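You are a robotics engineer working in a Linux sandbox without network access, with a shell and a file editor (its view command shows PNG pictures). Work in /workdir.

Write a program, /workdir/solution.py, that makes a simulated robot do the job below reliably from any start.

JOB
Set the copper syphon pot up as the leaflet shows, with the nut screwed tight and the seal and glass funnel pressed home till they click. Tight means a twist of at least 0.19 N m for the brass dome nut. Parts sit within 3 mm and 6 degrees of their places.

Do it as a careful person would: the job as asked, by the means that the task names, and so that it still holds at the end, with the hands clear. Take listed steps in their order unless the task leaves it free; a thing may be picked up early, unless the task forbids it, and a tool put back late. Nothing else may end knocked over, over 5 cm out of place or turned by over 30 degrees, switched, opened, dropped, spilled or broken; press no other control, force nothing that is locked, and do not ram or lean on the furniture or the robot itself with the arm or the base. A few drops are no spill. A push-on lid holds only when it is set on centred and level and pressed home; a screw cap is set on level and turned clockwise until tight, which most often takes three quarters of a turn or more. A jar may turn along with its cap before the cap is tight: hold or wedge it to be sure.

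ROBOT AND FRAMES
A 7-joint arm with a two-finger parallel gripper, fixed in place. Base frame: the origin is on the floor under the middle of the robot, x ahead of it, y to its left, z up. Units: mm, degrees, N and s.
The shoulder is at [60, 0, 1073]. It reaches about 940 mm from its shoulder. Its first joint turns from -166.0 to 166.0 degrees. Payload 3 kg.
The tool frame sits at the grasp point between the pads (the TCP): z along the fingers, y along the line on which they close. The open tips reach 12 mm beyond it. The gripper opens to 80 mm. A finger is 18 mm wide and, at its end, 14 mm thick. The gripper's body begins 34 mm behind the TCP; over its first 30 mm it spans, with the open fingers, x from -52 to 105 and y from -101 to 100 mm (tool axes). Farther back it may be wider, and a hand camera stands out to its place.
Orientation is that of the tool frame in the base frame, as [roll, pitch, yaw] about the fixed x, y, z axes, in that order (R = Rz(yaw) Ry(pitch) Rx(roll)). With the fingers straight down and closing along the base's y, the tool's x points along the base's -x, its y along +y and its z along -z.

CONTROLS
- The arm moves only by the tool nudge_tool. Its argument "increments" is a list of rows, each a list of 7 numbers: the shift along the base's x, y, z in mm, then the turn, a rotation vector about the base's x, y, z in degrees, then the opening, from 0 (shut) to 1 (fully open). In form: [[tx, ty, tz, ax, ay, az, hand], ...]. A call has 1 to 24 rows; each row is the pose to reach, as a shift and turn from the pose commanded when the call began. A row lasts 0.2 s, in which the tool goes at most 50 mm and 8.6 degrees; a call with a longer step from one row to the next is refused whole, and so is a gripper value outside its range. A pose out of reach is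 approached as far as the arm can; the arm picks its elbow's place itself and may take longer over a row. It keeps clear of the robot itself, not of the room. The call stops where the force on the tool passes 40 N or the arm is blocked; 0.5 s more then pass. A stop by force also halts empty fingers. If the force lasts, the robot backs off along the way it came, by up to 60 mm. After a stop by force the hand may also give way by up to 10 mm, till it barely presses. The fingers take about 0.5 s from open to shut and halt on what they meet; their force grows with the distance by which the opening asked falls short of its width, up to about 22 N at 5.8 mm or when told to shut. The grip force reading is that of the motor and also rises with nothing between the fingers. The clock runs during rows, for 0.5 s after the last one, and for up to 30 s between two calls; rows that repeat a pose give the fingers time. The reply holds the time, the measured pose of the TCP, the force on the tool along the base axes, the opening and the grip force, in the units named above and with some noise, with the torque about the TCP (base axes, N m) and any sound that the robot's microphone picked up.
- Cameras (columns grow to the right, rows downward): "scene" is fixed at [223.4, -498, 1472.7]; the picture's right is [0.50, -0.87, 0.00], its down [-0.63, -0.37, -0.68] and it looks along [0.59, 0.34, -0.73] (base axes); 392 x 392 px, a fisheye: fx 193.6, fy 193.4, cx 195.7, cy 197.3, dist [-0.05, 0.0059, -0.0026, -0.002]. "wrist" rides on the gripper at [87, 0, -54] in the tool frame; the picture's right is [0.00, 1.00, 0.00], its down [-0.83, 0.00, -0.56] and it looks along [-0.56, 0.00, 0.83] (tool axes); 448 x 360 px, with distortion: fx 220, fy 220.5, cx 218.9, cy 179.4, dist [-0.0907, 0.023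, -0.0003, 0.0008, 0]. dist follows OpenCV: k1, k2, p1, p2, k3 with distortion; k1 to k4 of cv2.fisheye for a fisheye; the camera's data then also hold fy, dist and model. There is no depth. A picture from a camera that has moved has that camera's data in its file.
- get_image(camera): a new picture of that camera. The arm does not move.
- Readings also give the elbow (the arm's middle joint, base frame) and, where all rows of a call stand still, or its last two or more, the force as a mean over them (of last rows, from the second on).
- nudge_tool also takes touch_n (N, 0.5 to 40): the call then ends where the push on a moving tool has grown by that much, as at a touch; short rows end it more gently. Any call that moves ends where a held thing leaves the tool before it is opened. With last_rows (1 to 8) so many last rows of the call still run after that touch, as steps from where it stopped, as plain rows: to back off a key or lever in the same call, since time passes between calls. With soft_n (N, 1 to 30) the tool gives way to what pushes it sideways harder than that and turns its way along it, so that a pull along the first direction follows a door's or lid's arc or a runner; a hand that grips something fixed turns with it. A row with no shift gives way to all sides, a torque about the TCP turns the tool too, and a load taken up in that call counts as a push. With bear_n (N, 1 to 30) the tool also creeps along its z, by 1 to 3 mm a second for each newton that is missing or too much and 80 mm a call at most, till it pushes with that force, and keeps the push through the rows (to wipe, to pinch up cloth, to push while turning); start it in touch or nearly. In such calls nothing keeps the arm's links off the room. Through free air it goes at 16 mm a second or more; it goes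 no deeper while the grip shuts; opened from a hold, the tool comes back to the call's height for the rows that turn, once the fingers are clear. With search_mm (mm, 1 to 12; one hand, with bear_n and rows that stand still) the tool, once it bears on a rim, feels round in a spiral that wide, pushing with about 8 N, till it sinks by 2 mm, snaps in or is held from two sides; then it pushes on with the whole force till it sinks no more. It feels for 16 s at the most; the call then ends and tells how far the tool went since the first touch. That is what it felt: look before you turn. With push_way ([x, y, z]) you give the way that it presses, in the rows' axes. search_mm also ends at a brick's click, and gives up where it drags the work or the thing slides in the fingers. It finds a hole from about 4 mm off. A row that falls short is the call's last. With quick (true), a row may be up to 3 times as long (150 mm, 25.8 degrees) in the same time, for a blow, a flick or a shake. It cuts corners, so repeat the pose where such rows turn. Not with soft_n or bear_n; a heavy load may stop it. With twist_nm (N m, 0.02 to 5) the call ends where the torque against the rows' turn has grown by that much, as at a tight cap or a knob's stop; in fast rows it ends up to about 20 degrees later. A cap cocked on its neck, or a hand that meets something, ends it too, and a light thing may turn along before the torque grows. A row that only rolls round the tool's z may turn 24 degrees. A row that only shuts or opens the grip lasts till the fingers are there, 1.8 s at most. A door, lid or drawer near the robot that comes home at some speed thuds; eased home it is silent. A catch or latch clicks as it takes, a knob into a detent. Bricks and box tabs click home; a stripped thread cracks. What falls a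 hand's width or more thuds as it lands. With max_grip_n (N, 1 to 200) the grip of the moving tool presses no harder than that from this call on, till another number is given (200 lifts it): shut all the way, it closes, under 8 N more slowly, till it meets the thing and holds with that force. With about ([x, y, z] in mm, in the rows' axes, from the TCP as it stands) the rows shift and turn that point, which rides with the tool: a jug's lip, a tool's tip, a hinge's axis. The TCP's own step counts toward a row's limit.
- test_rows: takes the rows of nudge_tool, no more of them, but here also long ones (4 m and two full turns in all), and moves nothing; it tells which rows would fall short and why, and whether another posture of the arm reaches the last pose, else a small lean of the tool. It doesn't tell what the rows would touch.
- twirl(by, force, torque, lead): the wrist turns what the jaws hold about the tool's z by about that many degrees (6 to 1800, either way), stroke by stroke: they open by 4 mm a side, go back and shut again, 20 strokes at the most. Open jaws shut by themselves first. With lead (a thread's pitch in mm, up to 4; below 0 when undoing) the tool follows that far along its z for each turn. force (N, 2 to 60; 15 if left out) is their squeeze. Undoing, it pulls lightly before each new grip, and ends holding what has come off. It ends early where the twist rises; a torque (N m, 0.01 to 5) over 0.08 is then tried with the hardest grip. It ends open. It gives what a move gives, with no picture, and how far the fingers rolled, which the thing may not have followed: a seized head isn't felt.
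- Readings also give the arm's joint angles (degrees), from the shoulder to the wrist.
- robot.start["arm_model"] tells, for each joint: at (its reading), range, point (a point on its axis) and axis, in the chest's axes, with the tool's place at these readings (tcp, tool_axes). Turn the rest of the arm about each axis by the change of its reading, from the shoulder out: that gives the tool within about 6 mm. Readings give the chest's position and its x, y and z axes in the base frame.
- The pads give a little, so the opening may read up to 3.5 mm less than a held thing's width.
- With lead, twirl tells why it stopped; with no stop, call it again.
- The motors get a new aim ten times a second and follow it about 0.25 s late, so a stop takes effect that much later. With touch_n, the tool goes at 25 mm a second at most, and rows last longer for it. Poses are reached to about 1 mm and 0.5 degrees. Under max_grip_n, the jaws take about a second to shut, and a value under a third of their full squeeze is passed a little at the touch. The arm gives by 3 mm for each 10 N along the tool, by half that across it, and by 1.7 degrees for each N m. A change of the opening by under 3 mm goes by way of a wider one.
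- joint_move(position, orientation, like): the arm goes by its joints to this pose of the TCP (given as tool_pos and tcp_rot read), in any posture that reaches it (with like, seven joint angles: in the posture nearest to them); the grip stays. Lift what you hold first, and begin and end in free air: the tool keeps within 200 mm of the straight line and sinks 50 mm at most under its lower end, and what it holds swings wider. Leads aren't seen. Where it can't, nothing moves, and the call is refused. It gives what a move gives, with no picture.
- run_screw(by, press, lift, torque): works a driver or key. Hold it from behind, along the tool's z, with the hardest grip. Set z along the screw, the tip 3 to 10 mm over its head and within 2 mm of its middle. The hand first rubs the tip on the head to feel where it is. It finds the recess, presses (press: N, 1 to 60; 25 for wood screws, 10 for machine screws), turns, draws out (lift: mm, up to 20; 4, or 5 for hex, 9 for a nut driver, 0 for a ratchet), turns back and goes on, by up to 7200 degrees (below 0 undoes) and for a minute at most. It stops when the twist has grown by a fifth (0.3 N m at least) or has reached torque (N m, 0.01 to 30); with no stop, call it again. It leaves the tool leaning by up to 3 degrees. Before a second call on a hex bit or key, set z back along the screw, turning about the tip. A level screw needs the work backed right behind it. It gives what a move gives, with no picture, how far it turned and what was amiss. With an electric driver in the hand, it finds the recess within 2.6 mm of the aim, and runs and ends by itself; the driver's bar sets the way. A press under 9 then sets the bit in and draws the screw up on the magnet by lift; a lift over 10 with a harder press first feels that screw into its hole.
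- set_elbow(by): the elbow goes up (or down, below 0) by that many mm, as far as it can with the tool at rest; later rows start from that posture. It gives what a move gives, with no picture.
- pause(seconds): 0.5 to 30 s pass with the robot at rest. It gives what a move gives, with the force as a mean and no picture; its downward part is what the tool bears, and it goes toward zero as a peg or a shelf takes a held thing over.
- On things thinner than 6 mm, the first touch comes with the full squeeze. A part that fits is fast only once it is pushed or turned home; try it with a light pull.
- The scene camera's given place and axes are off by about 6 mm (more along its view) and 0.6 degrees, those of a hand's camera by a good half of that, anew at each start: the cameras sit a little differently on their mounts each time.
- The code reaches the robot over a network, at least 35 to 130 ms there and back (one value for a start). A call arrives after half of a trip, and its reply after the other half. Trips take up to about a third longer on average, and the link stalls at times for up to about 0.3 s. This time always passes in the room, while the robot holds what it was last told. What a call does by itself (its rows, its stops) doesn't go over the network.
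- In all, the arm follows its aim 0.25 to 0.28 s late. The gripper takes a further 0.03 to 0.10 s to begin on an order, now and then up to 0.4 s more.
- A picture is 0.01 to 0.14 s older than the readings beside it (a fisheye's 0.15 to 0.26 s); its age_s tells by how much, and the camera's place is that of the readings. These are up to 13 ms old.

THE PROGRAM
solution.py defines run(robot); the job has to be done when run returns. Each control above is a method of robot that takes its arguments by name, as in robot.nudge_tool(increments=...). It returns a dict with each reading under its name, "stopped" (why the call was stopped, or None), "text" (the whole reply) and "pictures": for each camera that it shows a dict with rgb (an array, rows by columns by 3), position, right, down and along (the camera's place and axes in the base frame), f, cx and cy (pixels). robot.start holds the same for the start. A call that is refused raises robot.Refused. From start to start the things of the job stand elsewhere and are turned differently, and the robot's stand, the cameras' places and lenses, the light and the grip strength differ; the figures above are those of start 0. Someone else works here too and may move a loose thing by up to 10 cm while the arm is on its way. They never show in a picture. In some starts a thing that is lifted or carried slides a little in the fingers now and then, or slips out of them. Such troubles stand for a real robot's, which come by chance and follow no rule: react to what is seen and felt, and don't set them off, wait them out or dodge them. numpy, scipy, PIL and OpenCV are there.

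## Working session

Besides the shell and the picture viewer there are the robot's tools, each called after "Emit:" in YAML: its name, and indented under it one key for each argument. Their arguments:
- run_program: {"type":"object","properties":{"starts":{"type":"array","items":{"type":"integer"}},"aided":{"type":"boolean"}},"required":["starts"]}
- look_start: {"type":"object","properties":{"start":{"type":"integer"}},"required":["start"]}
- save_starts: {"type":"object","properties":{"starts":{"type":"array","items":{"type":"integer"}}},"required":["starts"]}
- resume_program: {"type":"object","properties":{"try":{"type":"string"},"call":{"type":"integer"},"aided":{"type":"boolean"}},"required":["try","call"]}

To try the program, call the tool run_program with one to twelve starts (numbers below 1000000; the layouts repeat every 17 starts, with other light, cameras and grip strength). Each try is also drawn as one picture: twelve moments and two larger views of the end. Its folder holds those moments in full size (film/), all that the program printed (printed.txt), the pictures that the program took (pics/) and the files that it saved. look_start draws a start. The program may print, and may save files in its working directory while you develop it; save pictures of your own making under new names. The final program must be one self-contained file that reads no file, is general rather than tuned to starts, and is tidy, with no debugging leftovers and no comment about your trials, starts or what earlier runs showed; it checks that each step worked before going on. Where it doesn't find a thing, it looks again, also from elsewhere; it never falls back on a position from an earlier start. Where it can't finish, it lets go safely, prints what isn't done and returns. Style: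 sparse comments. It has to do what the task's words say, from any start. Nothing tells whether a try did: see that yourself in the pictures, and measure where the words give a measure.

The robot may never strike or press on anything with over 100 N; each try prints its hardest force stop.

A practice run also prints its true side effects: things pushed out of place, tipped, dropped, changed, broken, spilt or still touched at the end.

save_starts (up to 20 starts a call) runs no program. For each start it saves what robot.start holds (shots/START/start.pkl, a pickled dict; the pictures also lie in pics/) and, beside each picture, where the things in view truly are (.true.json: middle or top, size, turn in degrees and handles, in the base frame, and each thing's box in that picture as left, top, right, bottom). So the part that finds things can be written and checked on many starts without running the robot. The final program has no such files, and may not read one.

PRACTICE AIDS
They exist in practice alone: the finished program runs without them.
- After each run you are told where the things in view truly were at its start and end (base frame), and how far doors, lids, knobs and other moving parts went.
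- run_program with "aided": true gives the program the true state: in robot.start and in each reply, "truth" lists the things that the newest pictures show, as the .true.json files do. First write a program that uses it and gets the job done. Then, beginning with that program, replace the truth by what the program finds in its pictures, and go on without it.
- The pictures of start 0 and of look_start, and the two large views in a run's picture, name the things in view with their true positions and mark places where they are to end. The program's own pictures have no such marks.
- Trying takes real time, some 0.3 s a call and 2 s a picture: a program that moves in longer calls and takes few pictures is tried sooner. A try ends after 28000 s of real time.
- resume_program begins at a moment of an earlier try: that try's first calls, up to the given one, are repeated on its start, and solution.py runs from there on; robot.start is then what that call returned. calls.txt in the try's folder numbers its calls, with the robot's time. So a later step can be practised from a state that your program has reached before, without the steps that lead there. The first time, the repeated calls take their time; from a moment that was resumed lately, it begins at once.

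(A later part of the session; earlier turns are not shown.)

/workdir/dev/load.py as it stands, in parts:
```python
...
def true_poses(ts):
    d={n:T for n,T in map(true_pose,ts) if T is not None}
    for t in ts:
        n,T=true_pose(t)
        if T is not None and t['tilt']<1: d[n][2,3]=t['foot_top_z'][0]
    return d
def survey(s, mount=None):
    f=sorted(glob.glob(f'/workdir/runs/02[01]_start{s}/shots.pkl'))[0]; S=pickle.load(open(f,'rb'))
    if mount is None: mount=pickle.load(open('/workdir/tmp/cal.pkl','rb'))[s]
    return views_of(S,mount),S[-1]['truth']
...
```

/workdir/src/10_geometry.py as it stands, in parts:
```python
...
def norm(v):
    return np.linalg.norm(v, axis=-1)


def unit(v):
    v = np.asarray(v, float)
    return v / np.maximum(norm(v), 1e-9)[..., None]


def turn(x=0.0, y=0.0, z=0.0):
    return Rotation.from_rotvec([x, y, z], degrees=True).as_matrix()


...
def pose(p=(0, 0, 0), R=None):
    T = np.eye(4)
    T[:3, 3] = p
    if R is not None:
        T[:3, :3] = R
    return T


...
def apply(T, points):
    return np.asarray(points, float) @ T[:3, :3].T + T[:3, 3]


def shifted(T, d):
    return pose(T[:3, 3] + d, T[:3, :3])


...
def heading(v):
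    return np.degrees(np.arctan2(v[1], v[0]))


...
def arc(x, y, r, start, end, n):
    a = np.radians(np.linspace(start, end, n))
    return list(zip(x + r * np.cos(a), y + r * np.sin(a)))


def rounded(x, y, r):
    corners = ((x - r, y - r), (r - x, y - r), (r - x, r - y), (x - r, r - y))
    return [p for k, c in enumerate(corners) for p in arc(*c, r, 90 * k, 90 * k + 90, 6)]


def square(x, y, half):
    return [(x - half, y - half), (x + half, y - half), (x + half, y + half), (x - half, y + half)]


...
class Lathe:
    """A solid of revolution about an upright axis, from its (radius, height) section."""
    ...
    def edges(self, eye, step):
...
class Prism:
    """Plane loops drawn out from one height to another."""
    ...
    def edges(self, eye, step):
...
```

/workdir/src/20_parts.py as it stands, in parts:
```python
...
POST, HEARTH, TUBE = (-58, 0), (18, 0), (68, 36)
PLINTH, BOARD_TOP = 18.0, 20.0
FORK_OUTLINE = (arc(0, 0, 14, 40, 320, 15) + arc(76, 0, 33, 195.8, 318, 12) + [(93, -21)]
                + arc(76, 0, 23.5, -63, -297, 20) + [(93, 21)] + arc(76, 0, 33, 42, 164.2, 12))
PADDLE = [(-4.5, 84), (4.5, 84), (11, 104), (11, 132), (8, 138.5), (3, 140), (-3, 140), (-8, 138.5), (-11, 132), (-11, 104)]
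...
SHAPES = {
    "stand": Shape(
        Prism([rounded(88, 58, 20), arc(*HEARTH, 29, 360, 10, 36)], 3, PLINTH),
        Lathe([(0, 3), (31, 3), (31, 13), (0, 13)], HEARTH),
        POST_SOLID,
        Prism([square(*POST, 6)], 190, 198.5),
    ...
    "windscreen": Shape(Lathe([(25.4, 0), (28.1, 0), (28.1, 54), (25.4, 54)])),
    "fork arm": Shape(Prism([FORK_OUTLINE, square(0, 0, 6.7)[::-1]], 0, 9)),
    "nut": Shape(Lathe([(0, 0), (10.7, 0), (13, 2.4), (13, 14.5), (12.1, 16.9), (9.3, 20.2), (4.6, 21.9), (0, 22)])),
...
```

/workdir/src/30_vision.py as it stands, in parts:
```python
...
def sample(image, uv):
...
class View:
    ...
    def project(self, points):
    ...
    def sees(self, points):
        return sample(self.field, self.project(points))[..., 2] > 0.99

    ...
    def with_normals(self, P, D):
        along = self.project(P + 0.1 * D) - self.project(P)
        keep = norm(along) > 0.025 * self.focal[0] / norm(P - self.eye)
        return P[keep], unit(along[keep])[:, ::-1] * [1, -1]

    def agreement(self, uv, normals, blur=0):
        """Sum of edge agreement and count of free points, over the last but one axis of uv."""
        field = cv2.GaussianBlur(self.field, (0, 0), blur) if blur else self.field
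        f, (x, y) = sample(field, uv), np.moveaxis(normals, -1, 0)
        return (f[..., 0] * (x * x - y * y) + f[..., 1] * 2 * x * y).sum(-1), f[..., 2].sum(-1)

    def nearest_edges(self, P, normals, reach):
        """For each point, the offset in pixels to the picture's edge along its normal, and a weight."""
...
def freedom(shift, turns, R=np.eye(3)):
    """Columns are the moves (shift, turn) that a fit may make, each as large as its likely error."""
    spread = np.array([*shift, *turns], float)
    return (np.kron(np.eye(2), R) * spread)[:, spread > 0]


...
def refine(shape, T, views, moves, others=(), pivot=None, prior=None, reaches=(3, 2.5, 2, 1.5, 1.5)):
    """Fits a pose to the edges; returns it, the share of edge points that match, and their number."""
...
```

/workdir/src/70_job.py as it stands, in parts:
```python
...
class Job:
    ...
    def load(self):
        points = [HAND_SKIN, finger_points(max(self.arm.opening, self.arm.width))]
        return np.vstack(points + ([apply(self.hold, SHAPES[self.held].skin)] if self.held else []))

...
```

View /workdir/tmp/s.png

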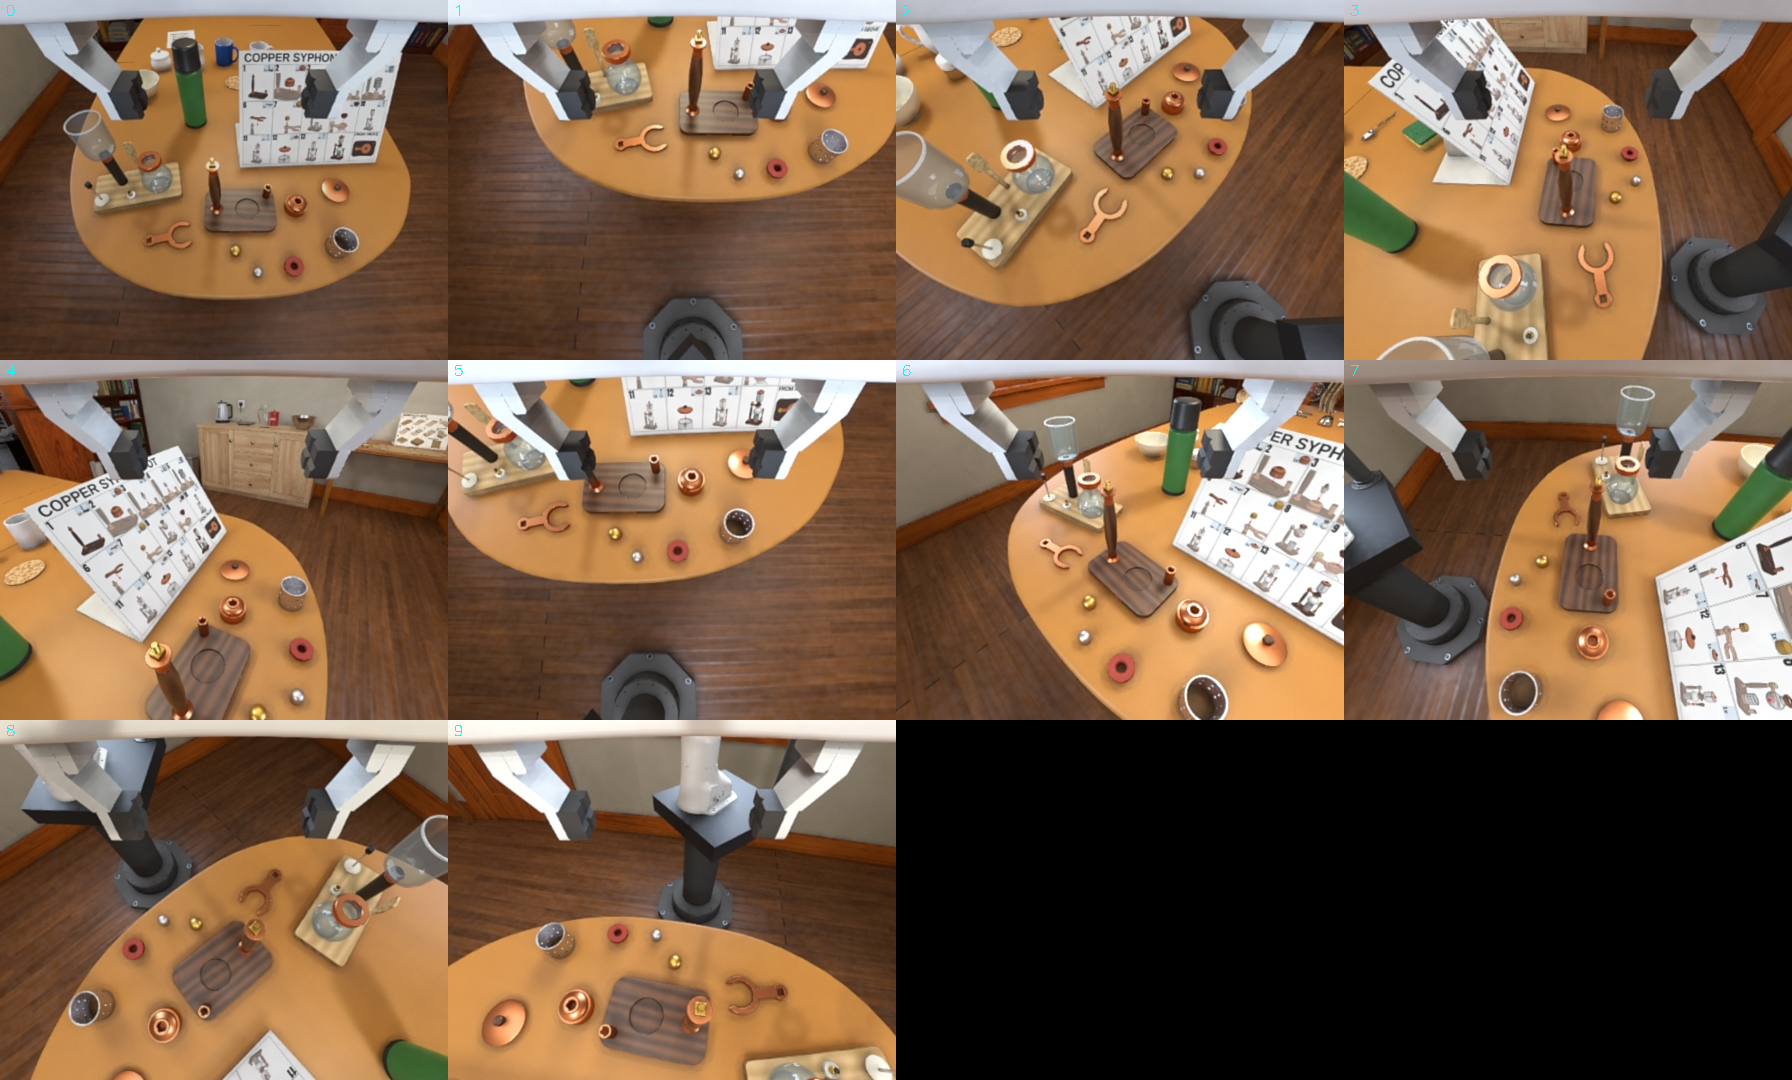

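```bash
cd /workdir && python3 - <<'E'
import re
p='src/20_parts.py'; s=open(p).read()
s=s.replace("PLINTH, BOARD_TOP = 18.0, 20.0","PLINTH, BOARD_TOP = 17.7, 20.0")
s=s.replace("""FORK_OUTLINE = (arc(0, 0, 14, 40, 320, 15) + arc(76, 0, 33, 195.8, 318, 12) + [(93, -21)]
                + arc(76, 0, 23.5, -63, -297, 20) + [(93, 21)] + arc(76, 0, 33, 42, 164.2, 12))""",
"""FORK_OUTLINE = (arc(0, 0, 13.8, 40, 320, 15) + arc(76, 0, 32.8, 195.8, 318, 12) + [(93, -21)]
                + arc(76, 0, 23.8, -62, -298, 20) + [(93, 21)] + arc(76, 0, 32.8, 42, 164.2, 12))""")
s=s.replace("Prism([rounded(88, 58, 20), arc(*HEARTH, 29, 360, 10, 36)], 3, PLINTH)","Prism([rounded(87.5, 57.3, 23), arc(*HEARTH, 29.6, 360, 10, 36)], 4, PLINTH)")
s=s.replace("Lathe([(0, 3), (31, 3), (31, 13), (0, 13)], HEARTH)","Lathe([(0, 4), (31, 4), (31, 13), (0, 13)], HEARTH)")
s=s.replace("square(0, 0, 6.7)[::-1]], 0, 9)","square(0, 0, 6.5)[::-1]], 0, 8.9)")
open(p,'w').write(s)

p='src/30_vision.py'; s=open(p).read()
s=s.replace('''    def agreement(self, uv, normals, blur=0):
        """Sum of edge agreement and count of free points, over the last but one axis of uv."""
        field = cv2.GaussianBlur(self.field, (0, 0), blur) if blur else self.field
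        f, (x, y) = sample(field, uv), np.moveaxis(normals, -1, 0)
        return (f[..., 0] * (x * x - y * y) + f[..., 1] * 2 * x * y).sum(-1), f[..., 2].sum(-1)

''','')
s=s.rstrip()+'''


def scan(shape, views, centre, reach, step, yaws, keep, R=np.eye(3)):
    """The poses on a level grid at which the shape's edges agree best with the pictures."""
    block = np.r_[np.mgrid[-5:6, -5:6].reshape(2, -1), np.zeros((1, 121))].T * step
    n = max(0, int(np.ceil(reach / step / 11 - 0.5)))
    cells = centre + np.r_[np.mgrid[-n:n + 1, -n:n + 1].reshape(2, -1), np.zeros((1, (2 * n + 1) ** 2))].T * 11 * step
    cells = cells[norm(cells - centre) < reach + 7 * step]
    sums, counts = np.zeros((2, len(cells), len(yaws), len(block)))
    turns, outlines = [turn(z=yaw) @ R for yaw in yaws], {}
    for view in views:
        far = norm(centre - view.eye)
        field = cv2.GaussianBlur(view.field, (0, 0), 0.3 + 0.35 * step * view.focal[0] / far)
        for i in np.flatnonzero(view.sees(cells[:, None] + block).any(1)):
            for k, turned in enumerate(turns):
                eye = (view.eye - cells[i]) @ turned - shape.middle
                key = (*np.round(5 * unit(eye)), round(2 * np.log(norm(eye))))
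                if key not in outlines:
                    P, D = shape.edges(shape.middle + unit(key[:3]) * np.exp(key[3] / 2), shape.radius / 12)
                    some = np.linspace(0, len(P) - 1, min(len(P), 90)).astype(int)
                    outlines[key] = P[some], D[some]
                P, D = outlines[key]
                P, normals = view.with_normals(cells[i] + P @ turned.T, D @ turned.T)
                f, (x, y) = sample(field, view.project(P + block[:, None])), normals.T
                sums[i, k] += (f[..., 0] @ (x * x - y * y) + f[..., 1] @ (2 * x * y)) / max(len(P), 1)
                counts[i, k] += f[..., 2].sum(1) / max(len(P), 1)
    merit = sums / (counts + 0.25 * len(views))
    spots, spins, merit = (cells[:, None] + block).reshape(-1, 3), merit.argmax(1).ravel(), merit.max(1).ravel()
    merit[norm(spots - centre) > reach + step] = 0
    found = []
    while len(found) < keep and merit.max() > 0:
        best = merit.argmax()
        found.append(pose(spots[best], turns[spins[best]]))
        merit[norm(spots - spots[best]) < 2.5 * step] = 0
    return found
'''
open(p,'w').write(s)
E
cat > dev/t_scan.py <<'E'
exec(open('/workdir/dev/load.py').read())
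import sys
def tint(shape,T,views):
    pts=apply(T,shape.middle+(shape.skin-shape.middle)*(.7 if shape.round else 1))
    c=np.vstack([sample(v.image,v.project(pts))[v.sees(pts)] for v in views]); c=np.median(c/c.sum(1)[:,None],0); return c
for s in map(int,sys.argv[1:]):
    V,tr=survey(s); W=true_poses(tr.values()); V6=[V[i] for i in (0,2,3,6,8,9)]
    for name,step,ny in (('stand',12,36),('burner',5,1),('lid',6,1),('windscreen',6,1),('seal',4,1),('nut',3.5,1),('snuffer',3.5,1),('fork arm',7,36)):
        sh=SHAPES[name]; t=time.time()
        C=scan(sh,V6[:1] if name=='stand' else V6[:3] if name=='fork arm' else V6,np.array([535,493,750.]),360,step,np.arange(ny)*360/ny,6); t=time.time()-t
        out=[]
        for T in C:
            F,q,m=refine(sh,T,V6,freedom((5,5,0),(0,0,0 if sh.round else 6)),reaches=(5,3,2,1.5))
            out.append(f"{q:.2f}{'*' if norm((F-W[name])[:2,3])<3 else ' '}")
            if out[-1][-1]=='*': col=tint(sh,F,V6)
        print(s,name,f'{t:.1f}s',*out,col)
E
python3 dev/t_scan.py 0 5
```

```text
0 stand 4.2s 0.63* 0.26  0.12  0.12  0.13  0.20  [0.47 0.32 0.21]
0 burner 2.0s 0.62* 0.22  0.14  0.26  0.16  0.25  [0.54 0.3  0.16]
0 lid 1.2s 0.67* 0.46  0.36  0.30  0.44  0.34  [0.52 0.31 0.17]
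0 windscreen 1.8s 0.71* 0.32  0.16  0.22  0.26  0.26  [0.42 0.33 0.24]
0 seal 3.2s 0.69* 0.34  0.28  0.23  0.26  0.39  [0.59 0.24 0.17]
0 nut 2.8s 0.35  0.33  0.51* 0.46  0.37  0.35  [0.5  0.36 0.14]
0 snuffer 3.0s 0.63* 0.32  0.39  0.33  0.36  0.50  [0.37 0.34 0.29]
0 fork arm 16.4s 0.61* 0.27  0.36  0.33  0.32  0.27  [0.54 0.31 0.15]
5 stand 3.3s 0.63* 0.20  0.15  0.09  0.09  0.16  [0.46 0.32 0.22]
5 burner 1.6s 0.59* 0.22  0.14  0.26  0.13  0.25  [0.52 0.31 0.17]
5 lid 1.3s 0.72* 0.45  0.29  0.30  0.28  0.28  [0.53 0.3  0.16]
5 windscreen 2.0s 0.57* 0.13  0.18  0.25  0.45  0.24  [0.46 0.33 0.22]
5 seal 2.4s 0.71* 0.25  0.30  0.31  0.16  0.18  [0.57 0.24 0.18]
5 nut 2.2s 0.26  0.35  0.52* 0.27  0.34  0.36  [0.48 0.36 0.16]
5 snuffer 2.1s 0.41* 0.31  0.29  0.50  0.42  0.44  [0.37 0.33 0.29]
5 fork arm 14.5s 0.67* 0.37  0.41  0.20  0.23  0.19  [0.53 0.31 0.16]
```

```bash
cd /workdir && cat > dev/t_col.py <<'E'
exec(open('/workdir/dev/load.py').read())
def tint(shape,T,views):
    pts=apply(T,shape.middle+(shape.skin-shape.middle)*(.7 if shape.round else 1))
    c=np.vstack([sample(v.image,v.project(pts))[v.sees(pts)] for v in views])+4; return np.median(np.log(c[:,[0,2]]/c[:,[1]]),0)
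R={}
for s in range(17):
    V,tr=survey(s); W=true_poses(tr.values()); V6=[V[i] for i in (0,2,3,6,8,9)]
    c=np.vstack([v.image[-14:-4,100:350].reshape(-1,3) for v in V6])+4; wb=np.median(np.log(c[:,[0,2]]/c[:,[1]]),0)
    for n in ('burner','lid','windscreen','seal','nut','snuffer','fork arm'): R.setdefault(n,[]).append(np.r_[tint(SHAPES[n],W[n],V6),tint(SHAPES[n],W[n],V6)-wb])
    R.setdefault('table',[]).append(np.r_[tint(SHAPES['nut'],shifted(W['lid'],(40,-50,0)),V6),wb])
    oth=[(SHAPES[n],T) for n,T in W.items() if n not in ('stand','board')]
    F,q,m=refine(SHAPES['stand'],pose((535,493,750),turn(z=-45)),V6,freedom((5,5,10),(0,0,6)),oth,reaches=(5,3,2,1.5,1.5))
    zs=[refine(SHAPES[n],W[n],V6,freedom((5,5,10),(0,0,0 if SHAPES[n].round else 5)),reaches=(3,2,1.5,1.5))[0][2,3]-750 for n in ('burner','lid','windscreen','seal','nut','snuffer','fork arm')]
    print(s,F[:3,3],round(heading(F[:3,0]),2),round(q,2),np.array(zs),np.median(zs).round(2))
for n,r in R.items(): print(n,np.mean(r,0),np.std(r,0))
E
python3 dev/t_col.py
```

```text
0 [535.34 492.92 750.71] -44.82 0.64 [ 0.3  -0.12  0.33  0.02  0.75 -0.67 -0.54] 0.02
1 [535.07 492.57 750.52] -45.07 0.7 [-0.04 -0.06  0.3  -0.1  -0.09 -3.15  0.29] -0.06
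2 [535.04 492.72 751.39] -45.05 0.71 [ 0.62  1.32  0.75  0.74  1.09 -2.82  1.37] 0.75
3 [534.81 493.1  750.33] -44.98 0.68 [-0.27 -0.36  0.26 -0.76 -0.1  -2.9   0.2 ] -0.27
4 [535.25 492.97 750.71] -44.34 0.59 [ 0.7  -0.55  1.23 -0.08 -0.37  0.68 -0.6 ] -0.08
5 [535.   493.05 750.22] -45.13 0.63 [-0.18 -0.6  -0.68 -0.61 -0.4  -3.74 -0.06] -0.6
6 [535.33 492.83 749.98] -45.05 0.64 [-0.34 -0.26 -0.23 -0.8  -0.56 -2.48 -0.56] -0.56
7 [534.94 492.72 750.46] -45.1 0.69 [-0.36 -0.33 -0.45 -0.65  0.54 -2.9  -0.06] -0.36
8 [535.83 493.48 750.59] -44.24 0.55 [ 0.5  -0.53  0.83 -0.05  0.08 -1.05 -0.76] -0.05
9 [535.32 493.11 750.01] -45.03 0.69 [-0.75 -1.44 -0.08 -1.09 -0.49 -2.44 -0.26] -0.75
10 [535.49 492.72 750.66] -44.63 0.6 [ 0.25  0.26  1.86 -0.26  0.72 -1.12  0.32] 0.26
11 [535.32 493.41 749.67] -44.5 0.52 [-0.21 -0.54  0.65 -1.13 -1.11 -1.36 -0.92] -0.92
12 [535.18 492.47 750.26] -45.0 0.62 [ 0.45  0.68  0.72  0.04  0.89 -1.43  0.44] 0.45
13 [535.33 492.89 751.2 ] -44.72 0.61 [ 0.14  0.18  1.1  -0.18  0.43  0.14 -0.16] 0.14
14 [534.84 492.91 750.28] -45.13 0.67 [-0.2  -0.37  0.19 -0.23 -1.44 -2.56  0.3 ] -0.23
15 [534.84 492.89 750.6 ] -45.14 0.71 [-0.13  0.7   0.29 -0.18 -0.29 -2.21  0.65] -0.13
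16 [534.83 492.94 750.59] -45.13 0.66 [ 0.23  0.    0.38 -0.2  -1.64 -1.88  0.71] 0.0
burner [ 0.55 -0.54  0.32 -0.27] [0.05 0.05 0.1  0.11]
lid [ 0.53 -0.54  0.29 -0.27] [0.07 0.06 0.1  0.1 ]
windscreen [ 0.3  -0.31  0.06 -0.04] [0.05 0.07 0.08 0.1 ]
seal [ 0.85 -0.24  0.61  0.03] [0.06 0.05 0.11 0.11]
nut [ 0.29 -0.81  0.06 -0.54] [0.04 0.09 0.1  0.13]
snuffer [ 0.11 -0.11 -0.13  0.16] [0.04 0.04 0.1  0.11]
fork arm [ 0.51 -0.61  0.28 -0.34] [0.04 0.08 0.1  0.13]
table [ 0.4  -0.72  0.23 -0.27] [0.04 0.07 0.11 0.13]
```

```bash
cd /workdir && grep -n -E "twirl|heard|TROUBLE" runs/019_start0/printed.txt | cut -c1-420; python3 - <<'E'
import pickle
C=pickle.load(open('/workdir/runs/019_start0/calls.pkl','rb'))
for c in C:
    if c[0]=='twirl' or 'heard' in c[3].get('text',''): print(c[0],{k:v for k,v in c[3].items() if k not in('text','chest axes','chest position','elbow','joint angles')})
print([ (k,v) for k,v in pickle.load(open('/workdir/runs/019_start0/shots.pkl','rb'))[8]['truth'].items() if 'fork' in k])
E
```

```text
38:[69] twirl [-0.6  0.6  4.6] [179.0, -0.1, 123.2] [493.3, 534.6, 968.4] F [0.06, -0.21, 0.01] M [0.01, 0.01, 0.04] w 39.7 q [53, 30, -3, 92, 1, 57, 107] fingers rolled: 1060.0 | strokes: 7
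42:[71] twirl [-0.9  0.4  2. ] [-179.6, 1.1, -147.7] [493.0, 534.4, 965.8] F [-0.27, 0.05, 0.19] M [0.0, 0.01, 0.0] w 39.7 q [39, 30, 14, 93, -9, 57, 24] fingers rolled: 1020.0 | strokes: 8 | stopped: the twist at the wrist rose to the torque asked for
79:[143] bear 5 [ 0.5  0.3 -1.3] [544.0, 478.0, 973.6] F [0.58, -0.06, 3.01] M [0.05, -0.03, -0.02] w 40.3 q [25, 30, 23, 93, -14, 59, 11] heard: snap
112:[196] bear 5 [ 0.3 -0.4  0. ] [545.3, 478.2, 1072.2] F [-0.13, -0.03, 3.13] M [0.03, 0.0, 0.0] w 71.2 q [26, 12, 19, 114, -15, 25, 16] heard: snap
122:[206] bear 28 [ 0.3 -0.5 -0.7] [545.3, 478.1, 1071.5] F [0.47, -0.67, 25.83] M [0.02, -0.04, -0.01] w 71.2 q [26, 12, 19, 115, -16, 24, 17] heard: pop
170:[306] TROUBLE no clear way [533.2, 399.2, 1302.1] F [-0.3, -0.4, 0.4] M [0.0, 0.01, 0.04] w 4.0 q [23, 21, 1, 66, 49, 108, -100] 
twirl {'stopped': None, 'time_s': 159.5, 'tool_pos': [493.3, 534.6, 968.4], 'tcp_rot': [179.0, -0.1, 123.2], 'wrist_force': [0.3, -1.0, -0.8], 'mean force': [0.06, -0.21, 0.01], 'moment': [0.01, 0.01, 0.04], 'width': 39.7, 'grip_force': 0.0, 'fingers rolled': 1060.0, 'strokes': 7}
twirl {'stopped': 'the twist at the wrist rose to the torque asked for', 'time_s': 234.6, 'tool_pos': [493.0, 534.4, 965.8], 'tcp_rot': [-179.6, 1.1, -147.7], 'wrist_force': [-0.3, 0.3, -0.2], 'mean force': [-0.27, 0.05, 0.19], 'moment': [0.0, 0.01, 0.0], 'width': 39.7, 'grip_force': 0.1, 'fingers rolled': 1020.0, 'strokes': 8}
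nudge_tool {'stopped': None, 'time_s': 335.3, 'tool_pos': [544.0, 478.0, 973.6], 'tcp_rot': [-179.8, 0.1, -138.1], 'wrist_force': [1.5, -0.2, 5.1], 'mean force': [0.58, -0.06, 3.01], 'moment': [0.05, -0.03, -0.02], 'width': 40.3, 'grip_force': 21.9, "joints allow a turn about the tool's z of": [120.0, -240.0], 'heard': 'snap'}
nudge_tool {'stopped': None, 'time_s': 426.6, 'tool_pos': [545.3, 478.2, 1072.2], 'tcp_rot': [-179.9, 29.9, -140.6], 'wrist_force': [0.0, -0.2, 3.8], 'mean force': [-0.13, -0.03, 3.13], 'moment': [0.03, 0.0, 0.0], 'width': 71.2, 'grip_force': 21.4, "joints allow a turn about the tool's z of": [110.0, -250.0], 'heard': 'snap'}
nudge_tool {'stopped': None, 'time_s': 440.1, 'tool_pos': [545.3, 478.1, 1071.5], 'tcp_rot': [-179.9, 30.9, -140.7], 'wrist_force': [1.4, -0.6, 26.1], 'mean force': [0.47, -0.67, 25.83], 'moment': [0.02, -0.04, -0.01], 'width': 71.2, 'grip_force': 22.3, "joints allow a turn about the tool's z of": [110.0, -250.0], 'heard': 'pop'}
[('copper fork arm', {'name': 'copper fork arm', 'centre': [524.0, 504.0, 936.0], 'size': [114.0, 66.0, 9.0], 'yaw': -45.0, 'tilt': 16, 'foot_top_z': [916.0, 957.0]})]
```

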